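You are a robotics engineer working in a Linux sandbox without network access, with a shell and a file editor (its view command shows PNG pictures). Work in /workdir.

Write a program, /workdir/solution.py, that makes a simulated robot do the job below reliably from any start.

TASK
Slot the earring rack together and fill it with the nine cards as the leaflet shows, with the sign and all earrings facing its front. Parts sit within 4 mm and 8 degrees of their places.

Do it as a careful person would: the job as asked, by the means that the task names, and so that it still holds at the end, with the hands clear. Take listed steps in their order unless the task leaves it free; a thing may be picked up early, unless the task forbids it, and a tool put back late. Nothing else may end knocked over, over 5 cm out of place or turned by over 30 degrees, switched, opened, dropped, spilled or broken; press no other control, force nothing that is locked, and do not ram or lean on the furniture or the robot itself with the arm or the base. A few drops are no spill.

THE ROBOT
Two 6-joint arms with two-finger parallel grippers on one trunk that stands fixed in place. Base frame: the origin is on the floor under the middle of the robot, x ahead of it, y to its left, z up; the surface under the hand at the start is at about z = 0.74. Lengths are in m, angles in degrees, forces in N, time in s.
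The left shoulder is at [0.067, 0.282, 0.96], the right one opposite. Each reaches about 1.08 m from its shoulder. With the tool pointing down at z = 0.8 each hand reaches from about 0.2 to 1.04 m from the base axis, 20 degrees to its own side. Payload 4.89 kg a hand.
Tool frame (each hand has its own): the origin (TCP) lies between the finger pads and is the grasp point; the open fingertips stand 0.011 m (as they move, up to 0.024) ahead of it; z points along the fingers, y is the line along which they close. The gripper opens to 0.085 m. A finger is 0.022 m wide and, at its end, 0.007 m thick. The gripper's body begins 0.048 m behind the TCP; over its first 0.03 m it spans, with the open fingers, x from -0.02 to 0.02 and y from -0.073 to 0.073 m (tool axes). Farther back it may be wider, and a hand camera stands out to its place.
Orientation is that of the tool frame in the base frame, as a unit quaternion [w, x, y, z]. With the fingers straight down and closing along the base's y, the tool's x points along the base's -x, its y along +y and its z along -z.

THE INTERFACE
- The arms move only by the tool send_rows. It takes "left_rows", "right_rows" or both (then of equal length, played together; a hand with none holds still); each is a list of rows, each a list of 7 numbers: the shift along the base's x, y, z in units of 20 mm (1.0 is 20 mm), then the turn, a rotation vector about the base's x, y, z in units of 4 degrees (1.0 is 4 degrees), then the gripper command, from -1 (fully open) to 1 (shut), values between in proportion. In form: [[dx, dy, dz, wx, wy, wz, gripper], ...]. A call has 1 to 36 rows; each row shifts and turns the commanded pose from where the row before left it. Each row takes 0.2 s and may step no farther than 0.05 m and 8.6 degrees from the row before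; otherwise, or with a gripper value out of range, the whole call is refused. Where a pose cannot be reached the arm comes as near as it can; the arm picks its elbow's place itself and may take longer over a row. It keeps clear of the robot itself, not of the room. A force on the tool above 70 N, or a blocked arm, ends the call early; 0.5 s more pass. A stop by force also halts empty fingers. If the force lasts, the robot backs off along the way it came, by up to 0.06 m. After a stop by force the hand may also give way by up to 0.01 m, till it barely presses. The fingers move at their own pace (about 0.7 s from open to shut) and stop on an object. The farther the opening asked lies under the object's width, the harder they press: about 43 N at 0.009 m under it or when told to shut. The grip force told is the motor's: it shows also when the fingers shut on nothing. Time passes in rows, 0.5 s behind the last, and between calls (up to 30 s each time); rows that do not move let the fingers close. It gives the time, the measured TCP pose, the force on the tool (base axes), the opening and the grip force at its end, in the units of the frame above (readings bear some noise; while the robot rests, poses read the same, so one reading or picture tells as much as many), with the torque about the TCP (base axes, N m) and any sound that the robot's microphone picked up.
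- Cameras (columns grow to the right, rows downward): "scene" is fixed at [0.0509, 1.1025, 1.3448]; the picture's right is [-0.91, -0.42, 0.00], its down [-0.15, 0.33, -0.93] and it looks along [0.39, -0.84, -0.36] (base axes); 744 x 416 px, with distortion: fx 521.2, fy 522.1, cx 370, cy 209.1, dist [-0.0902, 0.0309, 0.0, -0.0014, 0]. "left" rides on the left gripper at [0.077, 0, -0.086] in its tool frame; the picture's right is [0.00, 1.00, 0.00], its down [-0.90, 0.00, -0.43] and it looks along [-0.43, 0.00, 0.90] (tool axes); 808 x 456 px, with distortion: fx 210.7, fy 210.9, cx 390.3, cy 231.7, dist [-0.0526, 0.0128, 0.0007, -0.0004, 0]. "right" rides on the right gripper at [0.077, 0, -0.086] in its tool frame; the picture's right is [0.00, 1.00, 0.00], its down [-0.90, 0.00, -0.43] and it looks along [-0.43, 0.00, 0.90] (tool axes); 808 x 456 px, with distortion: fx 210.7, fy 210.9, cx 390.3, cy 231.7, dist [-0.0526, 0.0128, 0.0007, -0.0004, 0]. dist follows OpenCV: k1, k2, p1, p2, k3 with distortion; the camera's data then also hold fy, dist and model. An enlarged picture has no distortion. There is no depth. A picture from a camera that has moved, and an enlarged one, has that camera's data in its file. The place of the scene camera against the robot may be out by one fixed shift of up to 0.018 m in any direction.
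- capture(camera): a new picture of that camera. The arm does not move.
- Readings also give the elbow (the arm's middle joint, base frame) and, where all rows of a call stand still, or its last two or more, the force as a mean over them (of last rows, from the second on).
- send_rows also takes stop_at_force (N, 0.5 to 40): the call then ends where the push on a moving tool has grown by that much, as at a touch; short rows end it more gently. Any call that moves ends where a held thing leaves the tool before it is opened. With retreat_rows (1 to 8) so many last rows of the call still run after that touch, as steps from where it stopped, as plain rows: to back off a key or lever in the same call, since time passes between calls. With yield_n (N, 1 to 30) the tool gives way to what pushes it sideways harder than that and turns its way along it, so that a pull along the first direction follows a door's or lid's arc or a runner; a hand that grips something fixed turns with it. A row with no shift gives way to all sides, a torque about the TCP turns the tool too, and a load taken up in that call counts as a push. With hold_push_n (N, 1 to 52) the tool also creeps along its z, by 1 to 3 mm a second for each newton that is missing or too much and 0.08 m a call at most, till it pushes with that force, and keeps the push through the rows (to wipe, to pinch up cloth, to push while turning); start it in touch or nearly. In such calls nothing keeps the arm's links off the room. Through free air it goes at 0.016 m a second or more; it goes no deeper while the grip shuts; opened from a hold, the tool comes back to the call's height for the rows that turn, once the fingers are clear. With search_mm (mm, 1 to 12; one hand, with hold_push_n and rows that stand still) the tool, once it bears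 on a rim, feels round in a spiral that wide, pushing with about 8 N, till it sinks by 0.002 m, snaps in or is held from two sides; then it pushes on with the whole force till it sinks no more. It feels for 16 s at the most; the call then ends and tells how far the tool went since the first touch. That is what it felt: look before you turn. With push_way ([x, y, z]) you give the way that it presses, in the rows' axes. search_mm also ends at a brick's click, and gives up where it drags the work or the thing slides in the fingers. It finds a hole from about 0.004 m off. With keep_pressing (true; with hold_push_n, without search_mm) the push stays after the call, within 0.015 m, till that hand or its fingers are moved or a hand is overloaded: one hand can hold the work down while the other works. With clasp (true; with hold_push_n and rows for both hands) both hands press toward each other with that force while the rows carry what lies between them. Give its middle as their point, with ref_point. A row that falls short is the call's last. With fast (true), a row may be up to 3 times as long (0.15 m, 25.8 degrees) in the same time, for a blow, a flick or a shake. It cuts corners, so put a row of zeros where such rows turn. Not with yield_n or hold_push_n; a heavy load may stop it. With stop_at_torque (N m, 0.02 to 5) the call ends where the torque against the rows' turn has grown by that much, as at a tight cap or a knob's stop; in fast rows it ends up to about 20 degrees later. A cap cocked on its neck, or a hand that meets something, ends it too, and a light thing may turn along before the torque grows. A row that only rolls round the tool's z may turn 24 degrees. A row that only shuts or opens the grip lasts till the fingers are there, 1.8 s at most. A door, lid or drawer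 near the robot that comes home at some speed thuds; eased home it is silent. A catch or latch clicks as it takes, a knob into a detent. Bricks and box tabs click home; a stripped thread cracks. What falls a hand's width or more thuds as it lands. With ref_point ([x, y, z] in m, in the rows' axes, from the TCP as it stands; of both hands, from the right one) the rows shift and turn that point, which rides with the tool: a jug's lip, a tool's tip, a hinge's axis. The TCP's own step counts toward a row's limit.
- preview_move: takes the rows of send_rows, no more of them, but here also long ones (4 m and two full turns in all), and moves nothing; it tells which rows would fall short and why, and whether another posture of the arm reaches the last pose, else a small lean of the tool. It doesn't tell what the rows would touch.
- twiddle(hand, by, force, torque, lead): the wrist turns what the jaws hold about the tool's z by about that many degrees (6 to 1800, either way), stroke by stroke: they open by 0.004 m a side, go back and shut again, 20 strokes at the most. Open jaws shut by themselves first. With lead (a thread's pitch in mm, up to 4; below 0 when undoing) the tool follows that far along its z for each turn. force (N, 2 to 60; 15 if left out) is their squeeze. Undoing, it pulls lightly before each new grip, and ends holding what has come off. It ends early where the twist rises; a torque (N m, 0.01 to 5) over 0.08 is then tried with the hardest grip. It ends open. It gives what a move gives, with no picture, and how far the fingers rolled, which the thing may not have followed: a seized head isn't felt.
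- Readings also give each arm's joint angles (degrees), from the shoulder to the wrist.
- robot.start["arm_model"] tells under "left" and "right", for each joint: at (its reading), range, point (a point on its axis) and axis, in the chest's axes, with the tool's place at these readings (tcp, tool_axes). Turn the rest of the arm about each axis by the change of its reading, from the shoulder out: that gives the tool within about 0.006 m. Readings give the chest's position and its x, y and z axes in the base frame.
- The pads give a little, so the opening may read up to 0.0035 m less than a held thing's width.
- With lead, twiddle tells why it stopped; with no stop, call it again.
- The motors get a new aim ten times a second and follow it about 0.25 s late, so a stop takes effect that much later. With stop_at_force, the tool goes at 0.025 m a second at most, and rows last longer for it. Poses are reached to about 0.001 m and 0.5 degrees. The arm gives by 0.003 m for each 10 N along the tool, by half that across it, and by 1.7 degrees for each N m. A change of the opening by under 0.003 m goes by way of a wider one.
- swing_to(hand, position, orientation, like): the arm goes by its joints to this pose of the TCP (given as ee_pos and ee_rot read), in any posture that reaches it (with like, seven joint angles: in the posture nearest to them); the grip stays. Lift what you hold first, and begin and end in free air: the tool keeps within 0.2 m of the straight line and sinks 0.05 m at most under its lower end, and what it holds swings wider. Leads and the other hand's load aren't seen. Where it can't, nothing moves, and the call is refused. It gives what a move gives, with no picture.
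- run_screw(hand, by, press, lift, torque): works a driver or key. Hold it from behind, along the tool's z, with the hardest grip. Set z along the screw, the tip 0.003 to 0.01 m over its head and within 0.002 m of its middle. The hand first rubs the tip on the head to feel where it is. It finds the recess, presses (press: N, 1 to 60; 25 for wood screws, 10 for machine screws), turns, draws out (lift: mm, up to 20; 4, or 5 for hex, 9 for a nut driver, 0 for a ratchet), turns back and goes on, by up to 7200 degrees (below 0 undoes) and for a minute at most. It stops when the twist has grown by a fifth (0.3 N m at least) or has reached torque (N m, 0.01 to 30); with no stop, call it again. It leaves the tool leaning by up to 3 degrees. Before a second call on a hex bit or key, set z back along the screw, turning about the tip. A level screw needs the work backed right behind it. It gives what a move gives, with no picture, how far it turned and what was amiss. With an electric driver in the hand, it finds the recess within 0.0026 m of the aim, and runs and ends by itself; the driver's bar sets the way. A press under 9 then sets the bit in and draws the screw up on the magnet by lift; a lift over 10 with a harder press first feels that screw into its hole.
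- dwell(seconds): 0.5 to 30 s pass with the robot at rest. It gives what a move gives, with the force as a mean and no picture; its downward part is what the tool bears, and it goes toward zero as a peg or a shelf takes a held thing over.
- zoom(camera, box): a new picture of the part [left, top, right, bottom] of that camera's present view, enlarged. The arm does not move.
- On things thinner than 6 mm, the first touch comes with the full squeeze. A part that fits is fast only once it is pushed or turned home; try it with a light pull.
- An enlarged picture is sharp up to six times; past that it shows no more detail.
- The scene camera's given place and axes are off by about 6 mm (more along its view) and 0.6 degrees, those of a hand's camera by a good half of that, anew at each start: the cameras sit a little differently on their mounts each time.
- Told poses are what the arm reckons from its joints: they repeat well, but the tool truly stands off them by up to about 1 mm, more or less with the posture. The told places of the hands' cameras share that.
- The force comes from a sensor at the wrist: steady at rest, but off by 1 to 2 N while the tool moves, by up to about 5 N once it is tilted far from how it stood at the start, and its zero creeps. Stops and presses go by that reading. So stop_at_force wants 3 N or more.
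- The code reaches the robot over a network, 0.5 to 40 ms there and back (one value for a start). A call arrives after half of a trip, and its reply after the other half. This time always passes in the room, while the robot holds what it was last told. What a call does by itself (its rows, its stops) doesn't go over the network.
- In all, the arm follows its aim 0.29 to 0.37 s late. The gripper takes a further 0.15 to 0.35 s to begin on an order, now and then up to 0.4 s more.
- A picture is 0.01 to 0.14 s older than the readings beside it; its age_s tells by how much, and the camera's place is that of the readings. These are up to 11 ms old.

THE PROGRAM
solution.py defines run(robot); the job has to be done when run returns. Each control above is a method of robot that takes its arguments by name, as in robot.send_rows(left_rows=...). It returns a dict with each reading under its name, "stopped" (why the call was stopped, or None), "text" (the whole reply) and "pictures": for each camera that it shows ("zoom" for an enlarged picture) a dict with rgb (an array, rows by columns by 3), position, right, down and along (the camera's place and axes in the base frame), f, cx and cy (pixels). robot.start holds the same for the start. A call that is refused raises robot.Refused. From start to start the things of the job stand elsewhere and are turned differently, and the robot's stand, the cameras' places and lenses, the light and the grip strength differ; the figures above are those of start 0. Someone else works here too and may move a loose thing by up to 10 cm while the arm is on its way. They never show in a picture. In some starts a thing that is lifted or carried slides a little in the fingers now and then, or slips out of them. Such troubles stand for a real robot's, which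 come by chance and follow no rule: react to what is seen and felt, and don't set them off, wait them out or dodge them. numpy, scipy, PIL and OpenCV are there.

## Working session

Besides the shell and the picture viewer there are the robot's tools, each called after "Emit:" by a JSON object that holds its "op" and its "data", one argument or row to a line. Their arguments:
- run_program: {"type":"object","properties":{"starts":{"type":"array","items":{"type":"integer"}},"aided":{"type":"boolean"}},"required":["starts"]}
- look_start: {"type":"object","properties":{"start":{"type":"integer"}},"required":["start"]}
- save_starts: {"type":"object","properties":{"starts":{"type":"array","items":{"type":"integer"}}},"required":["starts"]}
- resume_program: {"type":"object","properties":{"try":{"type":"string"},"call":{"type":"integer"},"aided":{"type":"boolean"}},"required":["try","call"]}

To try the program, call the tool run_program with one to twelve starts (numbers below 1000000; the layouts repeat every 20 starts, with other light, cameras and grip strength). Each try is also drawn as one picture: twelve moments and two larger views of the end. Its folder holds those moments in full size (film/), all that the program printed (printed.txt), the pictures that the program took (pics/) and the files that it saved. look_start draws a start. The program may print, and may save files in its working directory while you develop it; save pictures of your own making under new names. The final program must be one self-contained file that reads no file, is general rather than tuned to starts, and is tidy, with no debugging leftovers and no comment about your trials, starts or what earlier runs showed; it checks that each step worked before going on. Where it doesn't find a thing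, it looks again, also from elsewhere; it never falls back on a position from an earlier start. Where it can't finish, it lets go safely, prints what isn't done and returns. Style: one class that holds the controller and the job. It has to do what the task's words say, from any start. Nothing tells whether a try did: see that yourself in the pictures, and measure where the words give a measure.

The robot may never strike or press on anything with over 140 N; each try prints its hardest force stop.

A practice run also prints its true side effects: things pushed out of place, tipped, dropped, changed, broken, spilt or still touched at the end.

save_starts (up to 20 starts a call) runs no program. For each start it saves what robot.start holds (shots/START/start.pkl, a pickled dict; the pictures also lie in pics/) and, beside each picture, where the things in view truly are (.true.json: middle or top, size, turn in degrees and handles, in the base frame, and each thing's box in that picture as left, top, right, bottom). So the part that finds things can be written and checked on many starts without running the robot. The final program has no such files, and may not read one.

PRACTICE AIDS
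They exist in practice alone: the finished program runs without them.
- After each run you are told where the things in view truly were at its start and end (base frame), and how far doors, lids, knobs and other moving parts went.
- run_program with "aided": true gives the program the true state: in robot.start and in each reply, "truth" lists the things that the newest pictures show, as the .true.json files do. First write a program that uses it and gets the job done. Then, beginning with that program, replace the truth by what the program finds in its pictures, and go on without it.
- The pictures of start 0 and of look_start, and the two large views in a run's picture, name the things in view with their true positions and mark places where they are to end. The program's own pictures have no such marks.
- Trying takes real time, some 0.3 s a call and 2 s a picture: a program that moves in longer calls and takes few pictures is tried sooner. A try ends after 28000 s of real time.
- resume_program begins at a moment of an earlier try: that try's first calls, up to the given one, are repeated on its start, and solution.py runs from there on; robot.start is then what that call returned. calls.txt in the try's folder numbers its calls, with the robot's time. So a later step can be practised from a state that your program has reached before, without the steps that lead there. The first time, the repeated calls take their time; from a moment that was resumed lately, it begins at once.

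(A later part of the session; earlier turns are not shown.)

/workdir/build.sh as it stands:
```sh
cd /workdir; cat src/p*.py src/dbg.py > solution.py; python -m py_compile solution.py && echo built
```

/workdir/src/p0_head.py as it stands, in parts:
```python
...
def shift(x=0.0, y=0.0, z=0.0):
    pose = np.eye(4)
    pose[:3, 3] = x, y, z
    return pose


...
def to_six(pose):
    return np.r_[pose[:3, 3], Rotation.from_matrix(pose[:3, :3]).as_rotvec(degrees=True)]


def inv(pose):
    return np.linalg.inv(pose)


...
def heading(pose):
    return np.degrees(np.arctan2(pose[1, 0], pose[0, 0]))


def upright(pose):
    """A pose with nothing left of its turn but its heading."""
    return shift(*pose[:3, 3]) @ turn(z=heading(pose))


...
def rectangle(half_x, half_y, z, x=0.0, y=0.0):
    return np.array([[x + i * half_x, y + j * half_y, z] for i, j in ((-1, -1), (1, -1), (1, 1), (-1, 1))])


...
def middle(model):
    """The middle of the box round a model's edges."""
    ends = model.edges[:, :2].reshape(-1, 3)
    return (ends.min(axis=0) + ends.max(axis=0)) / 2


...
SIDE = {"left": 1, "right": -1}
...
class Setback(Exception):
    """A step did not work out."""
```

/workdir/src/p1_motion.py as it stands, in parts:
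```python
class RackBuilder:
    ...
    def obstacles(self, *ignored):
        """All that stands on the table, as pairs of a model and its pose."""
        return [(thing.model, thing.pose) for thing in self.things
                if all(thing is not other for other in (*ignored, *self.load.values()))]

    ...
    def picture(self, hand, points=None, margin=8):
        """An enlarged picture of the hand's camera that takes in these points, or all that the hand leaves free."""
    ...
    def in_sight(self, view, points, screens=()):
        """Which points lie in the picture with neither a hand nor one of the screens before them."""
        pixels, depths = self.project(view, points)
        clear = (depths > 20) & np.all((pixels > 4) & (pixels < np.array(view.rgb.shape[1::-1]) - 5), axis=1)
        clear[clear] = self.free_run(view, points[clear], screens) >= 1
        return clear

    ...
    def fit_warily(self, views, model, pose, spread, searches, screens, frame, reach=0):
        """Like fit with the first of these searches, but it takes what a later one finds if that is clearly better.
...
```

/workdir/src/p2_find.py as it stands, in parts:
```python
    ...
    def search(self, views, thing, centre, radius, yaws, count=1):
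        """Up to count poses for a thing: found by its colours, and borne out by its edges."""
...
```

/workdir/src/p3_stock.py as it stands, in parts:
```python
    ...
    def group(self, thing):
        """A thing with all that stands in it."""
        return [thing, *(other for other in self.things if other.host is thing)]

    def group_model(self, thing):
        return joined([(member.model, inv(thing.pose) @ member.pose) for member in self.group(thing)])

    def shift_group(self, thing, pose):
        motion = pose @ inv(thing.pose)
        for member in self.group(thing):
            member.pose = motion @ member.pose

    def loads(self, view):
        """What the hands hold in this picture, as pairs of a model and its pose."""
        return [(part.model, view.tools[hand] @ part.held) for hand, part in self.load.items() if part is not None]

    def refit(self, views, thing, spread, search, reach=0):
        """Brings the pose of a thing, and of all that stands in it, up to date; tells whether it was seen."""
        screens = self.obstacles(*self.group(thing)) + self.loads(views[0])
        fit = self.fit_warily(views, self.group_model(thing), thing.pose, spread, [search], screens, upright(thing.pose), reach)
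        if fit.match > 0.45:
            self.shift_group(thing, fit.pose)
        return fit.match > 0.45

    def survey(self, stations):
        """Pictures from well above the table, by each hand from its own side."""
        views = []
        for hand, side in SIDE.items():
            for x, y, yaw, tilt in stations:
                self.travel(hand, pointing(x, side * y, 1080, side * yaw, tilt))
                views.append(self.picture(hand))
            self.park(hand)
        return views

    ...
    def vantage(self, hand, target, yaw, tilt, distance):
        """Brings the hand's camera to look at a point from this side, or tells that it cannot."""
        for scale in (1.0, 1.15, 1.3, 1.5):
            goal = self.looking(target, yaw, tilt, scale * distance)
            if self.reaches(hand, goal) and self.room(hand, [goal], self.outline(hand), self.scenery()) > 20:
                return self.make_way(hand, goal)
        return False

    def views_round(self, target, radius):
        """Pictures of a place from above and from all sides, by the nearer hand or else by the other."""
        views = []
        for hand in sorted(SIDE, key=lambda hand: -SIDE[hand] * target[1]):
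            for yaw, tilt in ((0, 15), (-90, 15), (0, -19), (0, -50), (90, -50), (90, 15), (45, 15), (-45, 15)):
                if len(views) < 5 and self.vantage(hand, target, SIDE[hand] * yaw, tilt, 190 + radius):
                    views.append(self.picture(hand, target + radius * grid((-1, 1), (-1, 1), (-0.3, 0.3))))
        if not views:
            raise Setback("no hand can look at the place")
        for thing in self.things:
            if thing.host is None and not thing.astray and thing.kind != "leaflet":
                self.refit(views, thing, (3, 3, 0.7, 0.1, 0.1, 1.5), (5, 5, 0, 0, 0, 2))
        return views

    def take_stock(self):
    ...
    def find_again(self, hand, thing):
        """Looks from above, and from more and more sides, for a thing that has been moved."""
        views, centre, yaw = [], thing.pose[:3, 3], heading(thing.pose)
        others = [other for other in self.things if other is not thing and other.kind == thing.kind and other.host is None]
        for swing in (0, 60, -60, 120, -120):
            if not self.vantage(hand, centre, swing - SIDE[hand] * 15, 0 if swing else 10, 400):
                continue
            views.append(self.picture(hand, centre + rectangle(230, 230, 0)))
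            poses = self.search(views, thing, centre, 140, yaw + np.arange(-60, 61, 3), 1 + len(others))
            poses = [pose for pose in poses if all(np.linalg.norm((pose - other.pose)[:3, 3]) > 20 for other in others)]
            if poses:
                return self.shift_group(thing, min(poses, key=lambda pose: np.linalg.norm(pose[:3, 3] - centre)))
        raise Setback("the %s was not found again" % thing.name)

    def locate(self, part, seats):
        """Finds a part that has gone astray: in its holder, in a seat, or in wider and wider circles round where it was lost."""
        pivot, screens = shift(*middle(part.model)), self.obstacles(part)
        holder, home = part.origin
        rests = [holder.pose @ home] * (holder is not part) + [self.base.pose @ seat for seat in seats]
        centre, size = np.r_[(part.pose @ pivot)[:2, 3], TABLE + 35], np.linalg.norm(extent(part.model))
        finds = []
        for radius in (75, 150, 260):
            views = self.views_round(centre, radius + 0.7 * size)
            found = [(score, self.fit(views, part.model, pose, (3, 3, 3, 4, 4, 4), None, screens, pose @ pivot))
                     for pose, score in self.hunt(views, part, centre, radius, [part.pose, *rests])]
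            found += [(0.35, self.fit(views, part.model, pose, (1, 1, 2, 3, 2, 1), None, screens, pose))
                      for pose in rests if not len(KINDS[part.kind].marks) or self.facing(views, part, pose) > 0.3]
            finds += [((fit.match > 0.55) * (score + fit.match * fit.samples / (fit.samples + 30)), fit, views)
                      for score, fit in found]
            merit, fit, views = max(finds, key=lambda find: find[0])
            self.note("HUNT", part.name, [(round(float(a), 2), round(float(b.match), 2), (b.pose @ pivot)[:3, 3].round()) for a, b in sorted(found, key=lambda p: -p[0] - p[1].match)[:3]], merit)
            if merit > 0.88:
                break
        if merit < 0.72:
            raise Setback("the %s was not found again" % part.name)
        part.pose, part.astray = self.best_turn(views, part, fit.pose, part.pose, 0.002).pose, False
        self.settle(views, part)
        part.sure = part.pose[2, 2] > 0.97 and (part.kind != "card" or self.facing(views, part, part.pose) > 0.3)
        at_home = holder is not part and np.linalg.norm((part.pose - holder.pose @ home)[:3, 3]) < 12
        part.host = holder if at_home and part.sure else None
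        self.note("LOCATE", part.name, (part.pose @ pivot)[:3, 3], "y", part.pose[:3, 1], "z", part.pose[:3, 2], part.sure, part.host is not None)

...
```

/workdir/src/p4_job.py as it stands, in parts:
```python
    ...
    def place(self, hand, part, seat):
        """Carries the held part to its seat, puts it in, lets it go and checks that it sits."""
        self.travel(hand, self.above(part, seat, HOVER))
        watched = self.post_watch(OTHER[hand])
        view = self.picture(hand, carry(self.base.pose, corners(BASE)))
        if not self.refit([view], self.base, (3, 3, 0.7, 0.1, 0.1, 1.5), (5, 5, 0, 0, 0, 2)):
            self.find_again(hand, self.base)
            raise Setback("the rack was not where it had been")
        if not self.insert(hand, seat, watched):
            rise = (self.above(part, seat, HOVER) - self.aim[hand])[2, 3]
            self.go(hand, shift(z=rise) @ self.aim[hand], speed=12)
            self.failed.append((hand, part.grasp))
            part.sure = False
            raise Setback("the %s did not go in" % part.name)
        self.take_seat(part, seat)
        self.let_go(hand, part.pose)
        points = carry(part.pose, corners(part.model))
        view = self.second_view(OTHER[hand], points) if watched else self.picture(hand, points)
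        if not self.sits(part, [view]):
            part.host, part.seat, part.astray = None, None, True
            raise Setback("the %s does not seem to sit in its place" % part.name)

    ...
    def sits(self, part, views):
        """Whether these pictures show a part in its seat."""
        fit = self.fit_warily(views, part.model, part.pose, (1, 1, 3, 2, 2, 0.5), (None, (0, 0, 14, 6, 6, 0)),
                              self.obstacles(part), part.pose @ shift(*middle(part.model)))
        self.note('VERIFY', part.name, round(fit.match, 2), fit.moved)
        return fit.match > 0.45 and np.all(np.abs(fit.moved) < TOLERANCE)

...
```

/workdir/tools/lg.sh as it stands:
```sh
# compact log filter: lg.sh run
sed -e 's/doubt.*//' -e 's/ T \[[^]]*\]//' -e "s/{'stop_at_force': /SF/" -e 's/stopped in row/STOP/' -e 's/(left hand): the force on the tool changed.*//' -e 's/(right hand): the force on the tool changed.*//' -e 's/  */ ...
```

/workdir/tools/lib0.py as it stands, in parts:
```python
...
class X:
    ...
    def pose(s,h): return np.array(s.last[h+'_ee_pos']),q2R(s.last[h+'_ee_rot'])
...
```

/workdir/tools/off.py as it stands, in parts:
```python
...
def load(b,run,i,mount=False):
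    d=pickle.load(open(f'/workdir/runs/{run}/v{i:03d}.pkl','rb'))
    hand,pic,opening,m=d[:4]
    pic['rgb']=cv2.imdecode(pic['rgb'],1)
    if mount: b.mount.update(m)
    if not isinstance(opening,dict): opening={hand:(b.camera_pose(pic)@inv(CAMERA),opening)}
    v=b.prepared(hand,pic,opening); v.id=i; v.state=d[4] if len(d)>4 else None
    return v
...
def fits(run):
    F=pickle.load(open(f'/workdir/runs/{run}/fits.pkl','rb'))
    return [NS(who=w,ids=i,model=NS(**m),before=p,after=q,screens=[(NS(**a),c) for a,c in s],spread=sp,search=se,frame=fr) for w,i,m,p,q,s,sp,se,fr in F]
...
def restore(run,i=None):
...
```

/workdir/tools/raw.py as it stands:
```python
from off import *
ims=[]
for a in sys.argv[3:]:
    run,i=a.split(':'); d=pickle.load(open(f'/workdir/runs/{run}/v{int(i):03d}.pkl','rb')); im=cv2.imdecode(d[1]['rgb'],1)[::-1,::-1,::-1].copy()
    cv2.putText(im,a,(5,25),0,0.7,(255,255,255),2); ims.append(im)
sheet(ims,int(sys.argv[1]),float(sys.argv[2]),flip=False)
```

View /workdir/runs/028_start200/film.png

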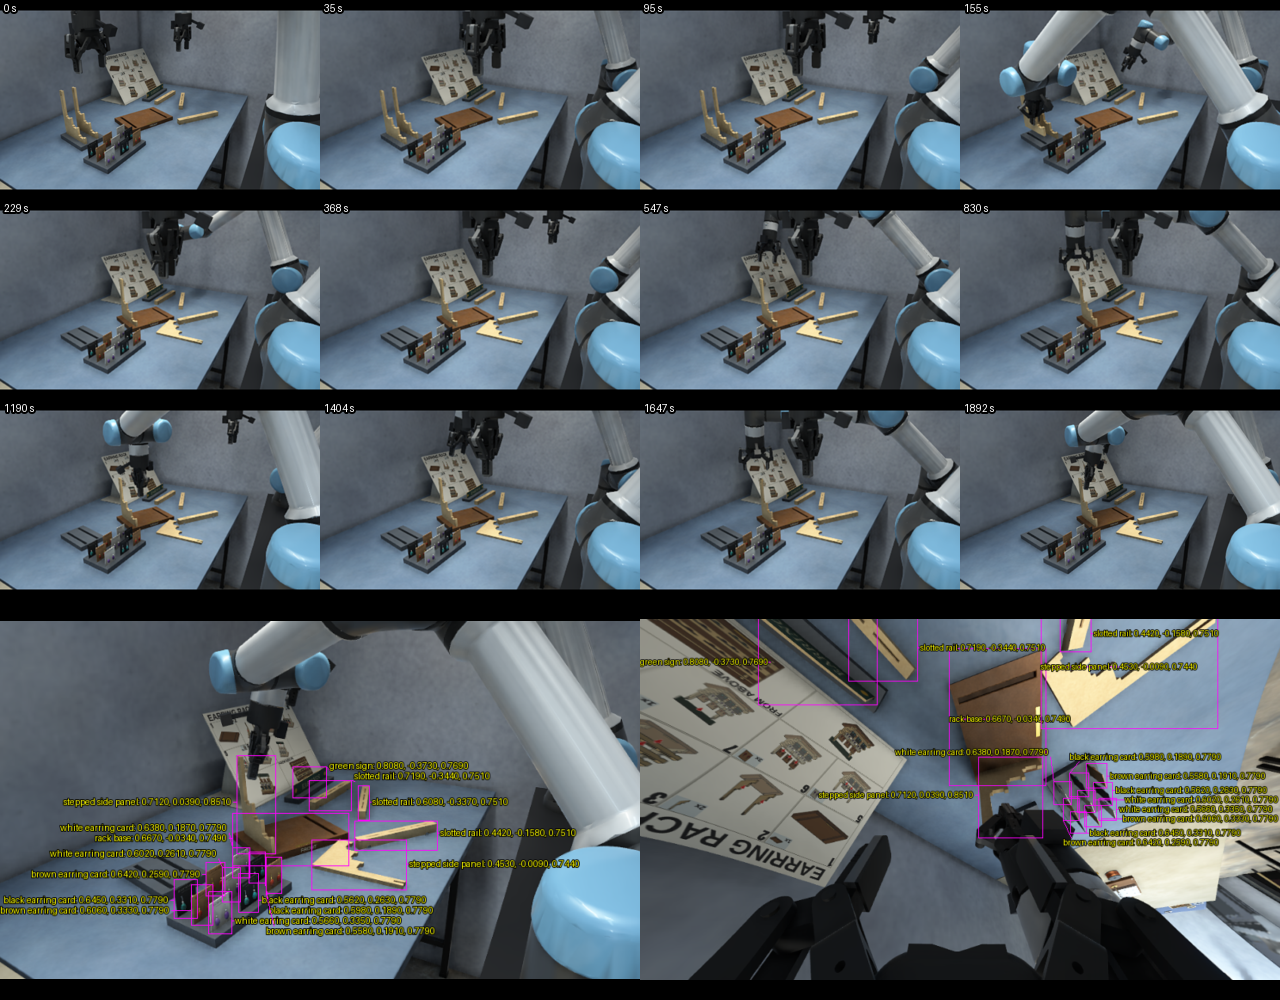

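```bash
cd /workdir && for s in 218 106 204 208 205 217 210; do echo "== $s"; sh tools/lg.sh 028_start$s | grep -E "SETBACK|HUNT|LOCATE|NUDGE|TIP|HANDOVER|EXAMINE" | cut -c1-170; done; sh tools/lg.sh 028_start200 | grep -n "fit " | awk -F'[][]' '$2 ~ /^86 /' | head -12 | cut -c1-150
```

```text
== 218
[177 t440] SETBACK the black card does not seem to sit in its place
[189 t475] HUNT black card [(0.26, 0.72, array([617., -26., 815.]))] 0.875959806322481
[199 t522] HUNT black card [(0.17, 0.87, array([617., -26., 816.]))] 0.888333765724126
[199 t522] LOCATE black card [616.93 -26.16 815.76] y [-0.62 0.79 0.05] z [0.03 -0.04 1. ] False False
[208 t570] EXAMINE black card 0.9 [-0.1 0.29 0.64 0.32 -0.08 -0.16]
[250 t675] SETBACK the white card slipped out of the fingers
[260 t701] HUNT white card [(0.62, 1.0, array([487., 239., 764.]))] 1.5073509445557227
[260 t701] LOCATE white card [486.21 238.77 761.1 ] y [0. 0. 1.] z [-0.94 -0.34 0. ] False False
[260 t701] NUDGE right [486.21 191.74 759.3 ] [0. 33. 0.] z [-0. 0. -1.] y [-0. -1. 0.]
[276 t773] HUNT white card [(0.58, 0.97, array([489., 253., 763.]))] 1.4167129051300789
[276 t773] LOCATE white card [488.48 252.16 761.1 ] y [0. -0. 1.] z [-1. -0.01 0. ] False False
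[276 t773] SETBACK no hand gets at the white card
[276 t773] SETBACK no hand gets at the white card
[276 t773] NUDGE left [436.76 277.04 761.46] [44.55 -44.55 0. ] z [-0.22 0.22 -0.95] y [0.67 -0.67 -0.31]
[291 t848] HUNT white card [(0.62, 1.0, array([525., 244., 764.]))] 1.4957088244204617
[291 t848] LOCATE white card [524.47 243.83 761.1 ] y [0. 0. 1.] z [-0.98 -0.18 0. ] False False
[291 t848] TIP_UP right 1 [555.97 249.49 761.1 ]
[299 t886] TIPPED 0.525 [0.05 3.44 0.01 0.95 -0.01 -4.79]
[305 t899] SETBACK the white card could not be taken by its raised edge
[317 t934] HUNT white card [(0.66, 0.99, array([526., 245., 764.]))] 1.525397531191508
[317 t934] LOCATE white card [524.98 244.94 761.1 ] y [-0. -0. 1.] z [-0.99 -0.15 -0. ] False False
[317 t934] TIP_UP right 1 [556.63 249.67 761.1 ]
[325 t976] TIPPED 0.2716049382716049 [1.43 0.85 -0.36 -1.18 2.72 1.86]
[327 t981] SETBACK the white card could not be taken by its raised edge
[339 t1016] HUNT white card [(0.68, 1.0, array([526., 247., 764.]))] 1.5588691159456718
[339 t1016] LOCATE white card [525.06 247.13 761.1 ] y [-0. -0. 1.] z [-0.99 -0.13 -0. ] False False
[339 t1016] NUDGE left [537.48 293.46 759.3 ] [-35.72 -133.3 0. ] z [0. -0. -1.] y [0.26 0.97 0. ]
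[353 t1077] HUNT white card [(0.56, 0.94, array([511., 189., 752.]))] 1.3720406897862754
[353 t1077] LOCATE white card [510.8 189.4 751.61] y [0.11 -0.29 0.95] z [-0.97 0.16 0.16] False False
[353 t1077] NUDGE left [562.85 207.18 744.65] [-119.51 -69. 0. ] z [0.13 -0.22 -0.97] y [0.87 0.5 0. ]
[367 t1140] HUNT white card [(0.72, 1.0, array([413., 114., 745.]))] 1.603329740036493
[367 t1140] LOCATE white card [413.27 113.67 745.1 ] y [0. 0. 1.] z [-0.77 -0.64 0. ] False False
[367 t1140] NUDGE left [442.98 165.14 743.96] [-16.5 -28.58 0. ] z [0.15 0.27 -0.95] y [0.48 0.82 0.31]
[381 t1195] HUNT white card [(0.71, 1.0, array([409., 101., 746.]))] 1.5951794494282114
[381 t1195] LOCATE white card [408.92 100.98 745.1 ] y [0. 0. 1.] z [-0.53 -0.85 0. ] False False
[381 t1195] NUDGE left [357.95 100.98 741.8 ] [33. 0. 0.] z [0. 0. -1.] y [-1. 0. 0.]
[395 t1252] HUNT white card [(0.73, 1.0, array([421., 101., 745.]))] 1.6033527115244923
[395 t1252] LOCATE white card [421.34 101.42 745.1 ] y [-0. 0. 1.] z [-0.11 -0.99 0. ] False False
[395 t1252] TIP_UP left 1 [424.83 133.23 745.1 ]
[396 t1277] SETBACK the right hand has no free way
[396 t1277] TIP_UP left 1 [424.83 133.23 745.1 ]
[396 t1277] SETBACK the right hand has no free way
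[396 t1277] TIP_UP right 1 [424.83 133.23 745.1 ]
[404 t1306] TIPPED 0.8947368421052632 [-0.97 -0.33 -0.32 -0.09 -0.01 -2.97]
[415 t1341] EXAMINE white card 1.0 [-1.06 0.52 -0.49 0.44 -0.14 -1.89]
[420 t1359] HANDOVER right 0.86 [-0.51 0.29 -0.3 0.01 -0. 0.47] grasp [8. 0. 74. 0. 180. 0.] tools [[0.52 -0.63 -0.58]
[508 t1566] SETBACK the brown card slipped out of the fingers
[518 t1590] HUNT brown card [(0.35, 0.91, array([433., 372., 779.])), (0.32, 0.91, array([433., 372., 779.])), (0.26, 0.78, array([433., 372., 783.]))] 1.1208333333333333
[518 t1590] LOCATE brown card [433.04 371.91 778.84] y [0.94 0.35 0.04] z [-0.04 -0.01 1. ] True True
[574 t1761] HUNT brown card [(0.35, 0.81, array([618., 77., 875.])), (0.06, 0.33, array([585., 61., 865.])), (0.05, 0.32, array([615., 93., 783.]))] 0.884090909090909
[574 t1761] LOCATE brown card [618.32 77.03 874.52] y [-0.62 0.78 0.01] z [0.01 -0.01 1. ] True False
== 106
[253 t617] SETBACK the brown card slipped out of the fingers
[263 t642] HUNT brown card [(0.65, 0.93, array([452., 246., 752.]))] 1.4783760864931836
[263 t642] LOCATE brown card [452.28 245.99 751.65] y [-0.33 0.12 0.94] z [-0.88 0.32 -0.35] False False
[263 t642] NUDGE left [468.05 293.44 746.74] [-49. -84.87 0. ] z [-0.06 0.39 -0.92] y [0.54 0.78 0.3 ]
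[277 t696] HUNT brown card [(0.7, 0.98, array([431., 209., 751.]))] 1.5709677252150676
[277 t696] LOCATE brown card [431.12 209.47 750.52] y [-0.29 0.1 0.95] z [-0.89 0.34 -0.31] False False
[277 t696] NUDGE left [441.64 248.7 741.8 ] [-25.36 -94.66 0. ] z [0. -0. -1.] y [0.26 0.97 0. ]
[291 t753] HUNT brown card [(0.72, 1.0, array([408., 127., 746.]))] 1.6049061136425666
[291 t753] LOCATE brown card [408.12 127. 745.1 ] y [0. -0. 1.] z [-0.97 0.26 0. ] False False
[291 t753] TIP_UP left -1 [439.01 118.63 745.1 ]
[298 t790] TIPPED 0.8762886597938144 [1.3 -1.05 0.41 -0.31 0.03 2.36]
[304 t803] SETBACK the brown card slipped out of the fingers
[315 t830] HUNT brown card [(0.69, 1.0, array([402., 119., 746.]))] 1.58002059352129
[315 t830] LOCATE brown card [401.63 118.59 745.1 ] y [0. -0. 1.] z [-0.97 0.25 0. ] False False
[315 t830] TIP_UP left -1 [432.59 110.49 745.1 ]
[324 t871] TIPPED 0.9042553191489362 [0.01 -0.28 -0.43 -0.49 -0.6 2.49]
[334 t902] EXAMINE brown card 0.79 [-0.18 0.21 0.19 -0.08 -2.78 0.02]
[339 t926] HANDOVER left 0.88 [-0.5 -0.91 -0.29 -0.04 -0. -0.79] grasp [-8. -0. 74. -180. 0. 0.] tools [[-0.01 0.76 -0.65]
== 204
[127 t323] SETBACK the rail slipped out of the fingers
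[137 t347] HUNT rail [(0.37, 0.77, array([402., -230., 752.])), (0.33, 0.78, array([402., -230., 752.])), (0.26, 0.56, array([400., -229., 755.]))] 1.1125744616056417
[137 t347] LOCATE rail [402.26 -230.11 751.5 ] y [-0.86 0.5 -0. ] z [-0. -0. 1.] True False
[208 t539] SETBACK the black card does not seem to sit in its place
[219 t569] HUNT black card [(0.35, 0.74, array([630., -165., 815.])), (0.26, 0.76, array([630., -166., 816.]))] 0.9787128712871287
[219 t569] LOCATE black card [629.9 -165.24 815.33] y [-0.23 0.97 0.01] z [0. -0.01 1. ] True False
== 208
[79 t221] HANDOVER right 0.93 [-2.45 1.8 0.18 0.35 -0.16 -0.6 ] grasp [-0. -70.28 20.9 -80.18 -80.18 -61.52] tools [[0.31 -0.43 -0.85]
[92 t253] HANDOVER left 0.92 [1.56 -0.17 -0.21 -0.13 -0.32 0.05] grasp [-14.38 60. 164.38 0. 135. 0. ] tools [[-0.05 0.45 -0.89]
[102 t284] HANDOVER right 0.9 [0.3 -0.33 0.18 -0.04 0.06 -0.1 ] grasp [-0. -70.28 11.1 -58.11 -58.11 -75.73] tools [[0.45 -0.74 -0.51]
[110 t301] HANDOVER left 0.8 [-1.1 0.44 2.04 0.18 0.37 -0.09] grasp [-0. -12.21 56.18 -119.27 119.27 15.7 ] tools [[0.33 0.63 -0.71]
== 205
[111 t269] SETBACK the rail slipped out of the fingers
[121 t291] HUNT rail [(0.39, 0.85, array([552., -278., 752.])), (0.33, 0.85, array([552., -278., 752.])), (0.32, 0.7, array([550., -286., 753.]))] 1.20037552598984
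[121 t291] LOCATE rail [552.24 -278.64 751.5 ] y [-0.96 0.27 -0. ] z [-0. -0. 1.] True False
== 217
[112 t287] SETBACK the rail slipped out of the fingers
[122 t309] HUNT rail [(0.42, 0.78, array([522., -299., 752.])), (0.33, 0.67, array([522., -294., 752.])), (0.33, 0.63, array([522., -307., 752.]))] 1.1626777198070135
[122 t309] LOCATE rail [521.74 -299.37 751.5 ] y [-1. -0.04 -0. ] z [-0. 0. 1.] True False
== 210
[98 t253] SETBACK the rail was not where it had been
180:[86 t244] fit attempt v [27, 28, 29] m0.36 moved [1.12 2.85 0.3 -0.06 -0.04 -2.84]
181:[86 t244] fit attempt v [27, 28, 29] m0.82 moved [-0.02 -1.05 0.22 0. -0. -0.02]
182:[86 t244] fit attempt v [27, 28, 29] m0.92 moved [-0.01 -1.05 0.2 -0.01 -0.01 0.04]
183:[86 t244] fit attempt v [27, 28, 29] m0.93 moved [0.18 0.12 0.18 -0. 0.01 0.04]
184:[86 t244] fit attempt v [27, 28, 29] m0.89 moved [-1.63 -1.41 1.18 -0.02 -0.01 -0.13]
185:[86 t244] fit attempt v [27, 28, 29] m0.94 moved [0.11 1.37 -0.33 -0. -0.02 -0.16]
186:[86 t244] fit attempt v [27, 28, 29] m0.83 moved [-0.27 -1.95 0.65 -0.07 -0.05 0.34]
187:[86 t244] fit locate v [27, 28, 29] m0.92 moved [-0.43 0.18 0.28 0.01 -0.59 -0.62]
188:[86 t244] fit locate v [27, 28, 29] m0.27 moved [-1.32 -0.22 -0.81 -0.34 -1.8 -1.67]
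189:[86 t244] fit locate v [27, 28, 29] m0.33 moved [-0.18 0.06 -0.83 0.59 0.2 0.07]
190:[86 t244] fit locate v [27, 28, 29] m0.91 moved [-5.48 1.02 -4.28 -0.52 -8.17 -10.16]
191:[86 t244] fit locate v [27, 28, 29] m0.28 moved [-0.15 -0.17 0.55 -0.39 -2.71 -1.1 ]
```

```bash
cd /workdir && cp -r src src_bak_028 && python3 - <<'E'
def sub(p,a,b,n=1):
    s=open(p).read(); assert s.count(a)==n,(p,a,s.count(a)); open(p,'w').write(s.replace(a,b))
p='src/p3_stock.py'
s=open(p).read()
sub(p,s[s.index('    def refit('):s.index('    def survey(')],'''    def refit(self, views, thing, spread, *searches, reach=0):
        """Brings the pose of a thing, and of all that stands in it, up to date; tells whether it was seen."""
        screens = self.obstacles(*self.group(thing)) + self.loads(views[0])
        fit = self.fit_warily(views, self.group_model(thing), thing.pose, spread, searches, screens, upright(thing.pose), reach)
        seen = fit.match > 0.45 and fit.samples > 4 * np.abs(fit.moved).max()
        if seen:
            self.shift_group(thing, fit.pose)
        return seen

    def namesakes(self, thing):
        """The other things of the same kind whose places are known."""
        return [other for other in self.things if other.kind == thing.kind and not other.astray
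                and all(other is not some for some in (thing, *self.load.values()))]

    def spot(self, views, thing):
        """Searches pictures for a thing that has been moved; tells whether it was found."""
        centre, others = thing.pose[:3, 3], self.namesakes(thing)
        poses = self.search(views, thing, centre, 140, heading(thing.pose) + np.arange(-60, 61, 3), 1 + len(others))
        poses = [pose for pose in poses if all(np.linalg.norm((pose - other.pose)[:3, 3]) > 20 for other in others)]
        if poses:
            self.shift_group(thing, min(poses, key=lambda pose: np.linalg.norm(pose[:3, 3] - centre)))
        return bool(poses)

''')
sub(p,'''        for thing in self.things:
            if thing.host is None and not thing.astray and thing.kind != "leaflet":
                self.refit(views, thing, (3, 3, 0.7, 0.1, 0.1, 1.5), (5, 5, 0, 0, 0, 2))
        return views
''','''        self.catch_up(views)
        return views

    def catch_up(self, views):
        """Brings the poses of all that these pictures take in up to date, also of what has been knocked aside."""
        for thing in self.things:
            if thing.host is None and not thing.astray and thing.kind != "leaflet":
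                seen = self.refit(views, thing, (3, 3, 0.7, 0.1, 0.1, 1.5), (5, 5, 0, 0, 0, 2), (16, 16, 0, 0, 0, 6))
                if not seen and sum(self.in_sight(view, thing.pose[None, :3, 3])[0] for view in views) > 2:
                    self.spot(views, thing)
''')
s=open(p).read()
sub(p,s[s.index('        views, centre, yaw = [], thing.pose'):s.index('        raise Setback("the %s was not found again" % thing.name)')],
'''        views, centre = [], thing.pose[:3, 3]
        for swing in (0, 60, -60, 120, -120):
            if self.vantage(hand, centre, swing - SIDE[hand] * 15, 0 if swing else 10, 400):
                views.append(self.picture(hand, centre + rectangle(230, 230, 0)))
                if self.spot(views, thing):
                    return
''')
sub(p,'''        pivot, screens = shift(*middle(part.model)), self.obstacles(part)
        holder, home = part.origin
        rests = [holder.pose @ home] * (holder is not part) + [self.base.pose @ seat for seat in seats]
''','''        pivot, (holder, home) = shift(*middle(part.model)), part.origin
''')
sub(p,'''            views = self.views_round(centre, radius + 0.7 * size)
''','''            views, screens = self.views_round(centre, radius + 0.7 * size), self.obstacles(part)
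            rests = [holder.pose @ home] * (holder is not part) + [self.base.pose @ seat for seat in seats]
''')
sub(p,'''            finds += [((fit.match > 0.55) * (score + fit.match * fit.samples / (fit.samples + 30)), fit, views)
                      for score, fit in found]
''','''            for score, fit in found:
                known = any(np.linalg.norm(((fit.pose - other.pose) @ pivot)[:3, 3]) < 7 for other in self.namesakes(part))
                merit = score + fit.match * fit.samples / (fit.samples + 30)
                finds.append((merit if fit.match > 0.55 and not known else 0, fit, views))
''')
p='src/p4_job.py'
sub(p,'''        if not self.sits(part, [view]):
''','''        if not (self.sits(part, [view]) or self.sits(part, self.views_round(points.mean(axis=0), 120))):
''')
E
cd tools; cat > t_catch.py <<'E'
from off import *
k,n=map(int,sys.argv[1:3])
runs=sorted(glob.glob('/workdir/runs/028_*'))+sorted(glob.glob('/workdir/runs/02[67]_*'))
for r in runs[k::n]:
    run=r.split('/')[-1]
    G=[]
    for f in fits(run):
        if 3<=len(f.ids)<=5 and tuple(f.spread)==(3,3,0.7,0.1,0.1,1.5) and f.ids not in G: G.append(f.ids)
    for ids in G[:3]:
        b,v=restore(run,ids[-1]); V=[load(b,run,i,True) for i in ids]
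        P=[t.pose.copy() for t in b.things]; t0=time.time(); sp=[]
        spot=b.spot; b.spot=lambda V,t:sp.append((t.kind,spot(V,t)))
        b.catch_up(V)
        print(run,ids[0],[(t.kind,to_six(inv(p)@t.pose)[[0,1,5]].round(1).tolist()) for t,p in zip(b.things,P) if t.host is None and np.abs(to_six(inv(p)@t.pose)).max()>3.5],sp,round(time.time()-t0),flush=True)
E
(OMP_NUM_THREADS=1 python3 t_catch.py 0 2 > /tmp/s0.txt 2>&1 &  OMP_NUM_THREADS=1 python3 t_catch.py 1 2 > /tmp/s1.txt 2>&1; wait); cat /tmp/s0.txt /tmp/s1.txt | sort | grep -v "\[\] \[\]"; cat /tmp/s0.txt /tmp/s1.txt | grep -c "\[\] \[\]"; tail -3 /tmp/s0.txt
```

```text
026_start119 103 [('panel holder', [-1.0, -4.2, 0.3])] [] 7
028_start200 27 [('base', [10.4, 2.4, -2.9])] [] 4
028_start200 32 [('base', [10.6, 2.4, -2.9])] [] 5
028_start200 37 [('base', [10.9, 2.4, -2.9])] [] 5
028_start205 110 [('panel holder', [4.1, 2.0, 0.5])] [] 7
57
027_start121 69 [] [] 6
027_start121 136 [] [] 7
027_start135 96 [] [] 6
```

```bash
cd /workdir && sh tools/lg.sh 028_start208 | grep -v " fit " | sed -n 3,50p | cut -c1-190; for r in 027_start108 028_start208; do grep -m3 PICK runs/$r/log.txt | cut -c1-170; done; cat tools/mk_resume.py; cat exp/one.py
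```

```text
[49 t138] PICK panel [906.38 113.32 746.4 ] left tip [0. -6. 33.] z [0. 0.26 -0.97] w 9 world z [0.22 0.14 -0.97]
[52 t148] play l 12 SF7} err [-0.18 0.1 -0.32 0.1 0. 0.19] F [-0.1 0.1 -1.4] w29.9/85.3 
[53 t150] play l 1 err [-0.13 0.02 -0.34 -0.07 -0.03 -0.26] F [-0.1 0.4 -1. ] w9.1/85.3 
[54 t152] play l 6 SF14} err [0.1 0.23 0.12 -0.07 -0.03 -0.26] F [0. -0.1 -2.1] w8.8/85.3 
[56 t165] play l 50 err [-0.17 -0.58 0.17 0.1 0.13 -0.14] F [0.2 1. -0.2] w8.8/85.3 
[57 t168] play r 15 err [0.91 0.09 0.41 -0.07 -0.14 -0.04] F [0.2 0.1 0.9] w8.8/85.3 
[59 t171] play l 6 SF5} err [0.15 -0.39 -0.41 0.08 -0.21 0.14] F [0.2 0.8 0. ] w8.8/85.3 
[61 t171] LOAD panel 0.95 [0. -0.02 -0.11 -0.09 0.28 -0.21]
[62 t172] play l 4 SF6} err [0.32 0.02 -0.05 -0.01 -0.12 0.04] F [0.4 0.7 -0.2] w8.8/85.3 
[62 t172] error [-0.61 -0.23 15.36 0.08 0.1 -0.01]
[63 t176] play l 14 SF6} err [-0.95 -0.03 -3.64 -0.05 0.22 0.05] F [0.3 0.4 0.6] w8.8/85.3 STOP 14 
[63 t176] pressed [-0.57 -0.27 -0.52 -0.26 0.14 -0.01]
[63 t176] SEATED panel [85. 0. 0.]
[64 t177] play l 1 err [-0. 0. 0. 0. 0. 0.] F [0. 0.7 0.7] w18.7/85.3 
[66 t179] VERIFY panel 0.95 [0.16 -0.15 -0.14 -0.07 0.09 0.05]
[66 t179] PICK panel [937.19 68.15 745.82] left tip [2.59 60. 113.41] z [0.71 0. -0.71] w 20 world z [0.39 -0.59 -0.71]
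[69 t191] play l 2 SF10} err [0.13 0.33 0.48 -0.09 -0.01 0.01] F [1.5 -1.6 -0.9] w35.9/85.3 
[71 t195] play l 12 SF7} err [-0.53 0.2 0.32 -0.02 -0.06 0.14] F [1.7 -1. -0.4] w35.9/85.3 
[72 t197] play l 1 err [-0.42 0.11 0.35 -0.02 -0.06 0.14] F [1.4 -1.2 -0.3] w20.0/85.3 
[73 t199] play l 6 SF14} err [-0.29 0.14 -0.34 0.28 -0.07 -0.2 ] F [1.4 -1. -1.5] w20.0/85.3 
[75 t209] play l 39 err [-0.7 0.16 -0.18 0.22 -0.32 0. ] F [1.1 -0.9 -1. ] w20.0/85.3 
[77 t219] play r 37 err [-1.18 -0.1 -0.28 -0.24 -0.07 -0.24] F [0.6 0. 2. ] w20.0/29.6 
[78 t221] play r 6 err [-0.87 0.02 -0.32 0.03 0.04 0.16] F [1.2 -0.2 2.2] w20.0/25.5 
[79 t221] HANDOVER right 0.93 [-2.45 1.8 0.18 0.35 -0.16 -0.6 ] grasp [-0. -70.28 20.9 -80.18 -80.18 -61.52] tools [[0.31 -0.43 -0.85]
 [492.36 94.68 947.99]] [-0.17 0.74 -0.65]
[80 t225] play r 13 SF5} err [-1.35 -0.12 -0.82 -0.08 0.04 0.26] F [0.5 -0.5 2.8] w20.0/25.5 
[81 t226] play r 1 err [-1.46 0.16 -0.8 -0.14 -0.3 0.02] F [0.2 0. 2.4] w20.0/8.8 
[82 t227] play l 1 err [-0.44 0.17 -0.03 0.18 -0.26 -0.25] F [1.1 -1. -0.6] w29.9/8.8 
[83 t230] play l 9 err [-0.31 -0.33 0.16 0.18 -0.26 -0.25] F [0.7 -0.8 -1. ] w29.9/8.8 
[84 t233] play l 11 err [0.14 -0.22 0.21 -0. -0.34 -0.23] F [0. 0. -0.5] w29.9/8.8 
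[85 t237] play r 14 err [-0.78 -1.33 -0.71 -0.04 -0.11 0.12] F [0.4 -0.3 1.3] w29.9/8.8 
[86 t239] play r 9 err [-0.93 -1.1 -0.06 -0.33 -0.04 -0.14] F [0.3 0.7 0.2] w29.9/8.8 
[87 t242] play r 11 err [-0.81 -0.02 -0.34 -0.36 -0.07 -0.16] F [0. 0. 0.8] w29.9/8.8 
[88 t245] play r 11 err [-1.36 -0.09 -0.61 -0.2 0.24 0.04] F [-0.3 0.1 0.3] w29.9/8.8 
[89 t248] play r 8 err [-0.92 -0.06 0.1 -0.1 0.04 -0.26] F [0.5 0.4 1. ] w29.9/8.8 
[90 t252] play l 14 err [-0.4 -0.49 0.12 -0.08 -0.18 -0.03] F [1.7 -0.5 0. ] w29.9/8.8 
[91 t253] play l 6 err [-0.24 -0.32 0.31 0.01 -0.2 -0.19] F [1.6 -1. 0.7] w35.9/8.8 
[92 t253] HANDOVER left 0.92 [1.56 -0.17 -0.21 -0.13 -0.32 0.05] grasp [-14.38 60. 164.38 0. 135. 0. ] tools [[-0.05 0.45 -0.89]
 [452.29 -66.53 893.84]] [0.21 -0.77 -0.61]
[93 t257] play l 13 SF5} err [-0.18 0.16 0.35 0.1 -0.11 -0.45] F [1.4 -1.1 0. ] w35.9/8.8 
[94 t258] play l 1 err [-0.19 0.23 0.27 -0.22 -0.36 0.09] F [2.4 -0.6 -0.4] w20.0/8.8 
[95 t260] play r 1 err [-0.94 -0.17 0.01 -0.15 0.14 -0.29] F [-0.2 0.8 1. ] w20.0/18.7 
[96 t262] play r 10 err [-0.94 0.6 0.02 -0.08 -0.04 -0.09] F [-0.5 0.6 1.2] w20.0/18.7 
[97 t270] play r 28 err [0.11 -1.13 0.36 -0.23 0. -0.23] F [-0.9 0.9 0.1] w20.0/29.9 
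[98 t273] play l 14 err [-0.27 0.31 0.03 0.23 -0.12 -0.02] F [1. -0.7 -1.4] w20.0/29.9 
[99 t276] play l 11 err [0.83 -0.18 0.72 -0.03 -0.13 -0.13] F [2.1 -1. -1.3] w20.0/29.9 
[100 t282] play r 26 err [-0.66 -0.19 -0.57 -0.43 -0.08 0.03] F [0.1 0. 1.6] w20.0/29.9 
[101 t284] play r 6 err [-1.33 0. -0.38 -0.17 -0.13 0.21] F [0.7 -0.3 1.8] w20.0/26.0 
[49 t127 r172] PICK panel [907.   112.11 746.05] left tip [ 0. -6. 33.] z [ 0.    0.26 -0.97] w 9 world z [ 0.22  0.14 -0.97]
[66 t167 r231] PICK panel [937.44  68.35 745.75] left tip [  2.59  60.   113.41] z [ 0.71  0.   -0.71] w 20 world z [ 0.39 -0.59 -0.71]
[101 t253 r370] PICK rail [ 469.85 -259.14  740.15] right tip [0. 0. 7.] z [ 0.  0. -1.] w 22 world z [ 0.  0. -1.]
[49 t138 r213] PICK panel [906.38 113.32 746.4 ] left tip [ 0. -6. 33.] z [ 0.    0.26 -0.97] w 9 world z [ 0.22  0.14 -0.97]
[66 t179 r262] PICK panel [937.19  68.15 745.82] left tip [  2.59  60.   113.41] z [ 0.71  0.   -0.71] w 20 world z [ 0.39 -0.59 -0.71]
[127 t347 r461] PICK rail [ 469.5  -260.41  739.96] right tip [0. 0. 7.] z [ 0.  0. -1.] w 22 world z [-0. -0. -1.]
# mk_resume.py BODYFILE RUN@CALL... : a solution.py that takes up the state of an earlier try (development only)
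import sys,pickle,base64,glob,zlib,re
import numpy as np
body=open(sys.argv[1]).read(); blobs={}
plain=lambda o: {k:plain(v) for k,v in o.items()} if isinstance(o,dict) else [plain(v) for v in o] if isinstance(o,(list,tuple)) else ('ARR',o.tolist()) if isinstance(o,np.ndarray) else o.item() if isinstance(o,np.generic) else o
for arg in sys.argv[2:]:
    run,call=arg.split('@'); call=int(call); L=open(f'/workdir/runs/{run}/log.txt').read()
    rows=[(int(c),int(t),l) for c,t,l in re.findall(r'^\[(\d+) t(\d+) r\d+\](.*)',L,re.M)]
    t=[t for c,t,l in rows if c<=call][-1]
    i=max(int(k) for c,_,l in rows if c<=call for m in re.findall(r' v \[(.*?)\]',l) for k in m.split(','))
    d=pickle.load(open(f'/workdir/runs/{run}/v{i:03d}.pkl','rb')); st=dict(d[4]); st.pop('truth',None)
    blobs[t]=dict(state=st,mount=d[3]); print(arg,'view',i,'t',t)
blob=repr(plain(blobs))
src=''.join(open(f).read() for f in sorted(glob.glob('/workdir/src/p*.py')))+open('/workdir/src/dbg.py').read()
src+=f'''

def _arr(o):
    if isinstance(o, tuple) and len(o) == 2 and o[0] == 'ARR': return np.array(o[1])
    if isinstance(o, dict): return {{k: _arr(v) for k, v in o.items()}}
    if isinstance(o, list): return [_arr(v) for v in o]
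    return o
ALL = _arr({blob})
def run(robot):
    SAVED = ALL[min(ALL, key=lambda t: abs(t - robot.start['time']))]
    start = dict(robot.start); start['pictures'] = {{h: robot.capture(camera=h)['pictures'][h] for h in SIDE}}
    class R:
        def __getattr__(self, k): return start if k == 'start' else getattr(robot, k)
    b = Dbg(R()); st = SAVED['state']; b.mount = SAVED['mount']; b.table_colour = st['table']
    for t in st['things']:
        n = b.add(t['kind'], t['pose']); vars(n).update(t)
    for t in b.things:
        t.host = None if t.host is None else b.things[t.host]
        if t.origin is not None: t.origin = (t if t.origin[0] is None else b.things[t.origin[0]], t.origin[1])
        if t.origin is not None and t.origin[1][2, 3] > 500: t.origin = (t.origin[0], inv(t.origin[0].pose) @ t.origin[1])
        t.grasp = t.grasp and SimpleNamespace(**t.grasp)
    b.base = b.things[0]; b.load = {{h: None if k is None else b.things[k] for h, k in st['load'].items()}}
    b.corner = corner_shape(*st.get('walls', (985, -585)))
    b.jaws = {{h: b.load[h].grasp.shut if b.load[h] else b.opening(h) for h in SIDE}}
    finish(b, lambda: experiment(b))
'''+body
open('/workdir/solution.py','w').write(src); compile(src,'s','exec'); print('ok')
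def experiment(b):
    for part in b.things:
        if part.origin is not None and part.seat is None and all(part is not p for p in b.load.values()): part.astray = True
    name, seats = next((name, seats) for name, seats in LEAFLET_STEPS if b.free_seats(seats))
    b.fill(name, b.free_seats(seats))
    for h in SIDE: b.park(h)
```

```bash
cd /workdir && python3 tools/mk_resume.py exp/one.py 028_start200@73 && sed -n 70,76p runs/028_start200/calls.txt | cut -c1-150
```

```text
028_start200@73 view 26 t 202
ok
70 194.4 s send_rows
71 200.4 s send_rows
72 201.9 s send_rows
73 208.4 s send_rows
74 214.8 s send_rows
75 214.8 s zoom
76 220.5 s send_rows
```

Emit:
{"op": "resume_program", "data": {
  "try": "028_start200",
  "call": 72,
  "aided": false
}}

```text
start 200: the program ran to its end; ended at 1046 s after 210 calls; force stops 0; side effects: none; picture: runs/029_start200/film.png
truly, at the start (base frame, m): rack base middle [0.669, -0.022, 0.749], turned -114.0 degrees; stepped side panel middle [0.8, 0.275, 0.846], turned -100.0 degrees; stepped side panel middle [0.791, 0.222, 0.846], turned -100.0 degrees; slotted rail middle [0.442, -0.158, 0.751], turned 54.0 degrees; black earring card middle [0.562, 0.263, 0.779], turned -93.0 degrees; black earring card middle [0.598, 0.189, 0.779], turned -93.0 degrees; black earring card middle [0.645, 0.331, 0.779], turned -93.0 degrees; slotted rail middle [0.608, -0.337, 0.751], turned -70.0 degrees; white earring card middle [0.566, 0.335, 0.779], turned -93.0 degrees; white earring card middle [0.602, 0.261, 0.779], turned -93.0 degrees; white earring card middle [0.638, 0.187, 0.779], turned -93.0 degrees; slotted rail middle [0.719, -0.344, 0.751], turned -92.0 degrees; brown earring card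 middle [0.558, 0.191, 0.779], turned -93.0 degrees; brown earring card middle [0.606, 0.333, 0.779], turned -93.0 degrees; brown earring card middle [0.642, 0.259, 0.779], turned -93.0 degrees; green sign middle [0.808, -0.373, 0.769], turned -87.0 degrees
truly, at the end (base frame, m): rack base middle [0.667, -0.034, 0.749], turned -117.0 degrees; stepped side panel middle [0.705, 0.042, 0.846], turned -117.0 degrees; stepped side panel middle [0.453, -0.009, 0.744], turned -8.0 degrees; slotted rail middle [0.442, -0.158, 0.751], turned 54.0 degrees; black earring card middle [0.562, 0.263, 0.779], turned -93.0 degrees; black earring card middle [0.598, 0.189, 0.779], turned -93.0 degrees; black earring card middle [0.645, 0.331, 0.779], turned -93.0 degrees; slotted rail middle [0.608, -0.337, 0.751], turned -70.0 degrees; white earring card middle [0.566, 0.335, 0.779], turned -93.0 degrees; white earring card middle [0.602, 0.261, 0.779], turned -93.0 degrees; white earring card middle [0.638, 0.187, 0.779], turned -93.0 degrees; slotted rail middle [0.719, -0.344, 0.751], turned -92.0 degrees; brown earring card middle [0.558, 0.191, 0.779], turned -93.0 degrees; brown earring card middle [0.606, 0.333, 0.779], turned -93.0 degrees; brown earring card middle [0.642, 0.259, 0.779], turned -93.0 degrees; green sign middle [0.808, -0.373, 0.769], turned -87.0 degrees
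GAVE UP panel the panel was not found again call 204
cate(part, seats)
    ~~~~~~~~~~~^^^^^^^^^^^^^
  File "solution.py", line 1151, in locate
    raise Setback("the %s was not found again" % part.name)
<run_path>.Setback: the panel was not found again

t 1045.5 pics 93 real 912
```

```bash
cd /workdir && sh build.sh; sh tools/lg.sh 029_start200 | grep -E "HUNT|SETB" | cut -c1-200 | head -8; cd tools; python3 raw.py 3 0.66 029_start200:{1,2,3,4,5,11,12,13,14,15}; sh lg.sh 028_start200 | grep -B1 -A3 "\[73 t202\] play l 1 " | cut -c1-150; python3 - <<'E'
from off import *
b,v=restore('029_start200',1)
print([(t.kind,to_six(t.pose).round()) for t in b.things if t.kind=='panel'], to_six(v.tools['left']))
E
```

```text
built
[6 t216] SETBACK the panel could not be taken
[17 t241] HUNT panel [(0.35, 0.08, array([790., 225., 845.])), (0.35, 0.0, array([630., -110., 845.])), (-0.0, 0.18, array([777., 243., 750.]))] 0
[28 t285] HUNT panel [(0.35, 0.12, array([626., -109., 845.])), (0.35, 0.08, array([790., 221., 846.])), (0.01, 0.27, array([781., 259., 749.]))] 0
[39 t335] HUNT panel [(0.35, 0.16, array([790., 224., 845.])), (0.35, 0.15, array([629., -110., 845.])), (0.05, 0.3, array([605., -24., 749.]))] 0
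[39 t335] SETBACK the panel was not found again
[50 t379] HUNT panel [(0.35, 0.09, array([790., 224., 845.])), (0.35, 0.0, array([630., -110., 846.])), (0.01, 0.29, array([780., 261., 744.]))] 0
[61 t425] HUNT panel [(0.35, 0.12, array([787., 223., 844.])), (0.35, 0.09, array([627., -108., 845.])), (-0.0, 0.28, array([777., 259., 747.]))] 0
[72 t472] HUNT panel [(0.35, 0.16, array([629., -110., 845.])), (0.35, 0.15, array([789., 224., 845.])), (0.04, 0.35, array([605., -27., 747.]))] 0
[70 t194] play l 6 SF14} err [0.35 0.16 0.63 -0.33 -0.31 -0.03] F [0. 0.5 -1.4] w8.8/85.3 
[73 t202] play l 1 err [-0.58 1.41 -0.88 0. -0. -0. ] F [-0.5 0.5 -0.9] w30.0/85.3 
[73 t202] play l 39 err [-49.51 78.05 -173.8 -0.79 -0.04 -2.86] F [-0.5 0.5 -0.9] w30.0/85.3 
[73 t202] SETBACK the panel slipped out of the fingers
[86 t244] fit attempt v [27, 28, 29] m0.36 moved [1.12 2.85 0.3 -0.06 -0.04 -2.84]
[('panel', array([ 703.,   56.,  746.,    0.,    0., -114.])), ('panel', array([ 791.,  222.,  746.,    0.,   -0., -100.]))] [778.98 223.51 846.97  15.14 164.23  -2.  ]
```

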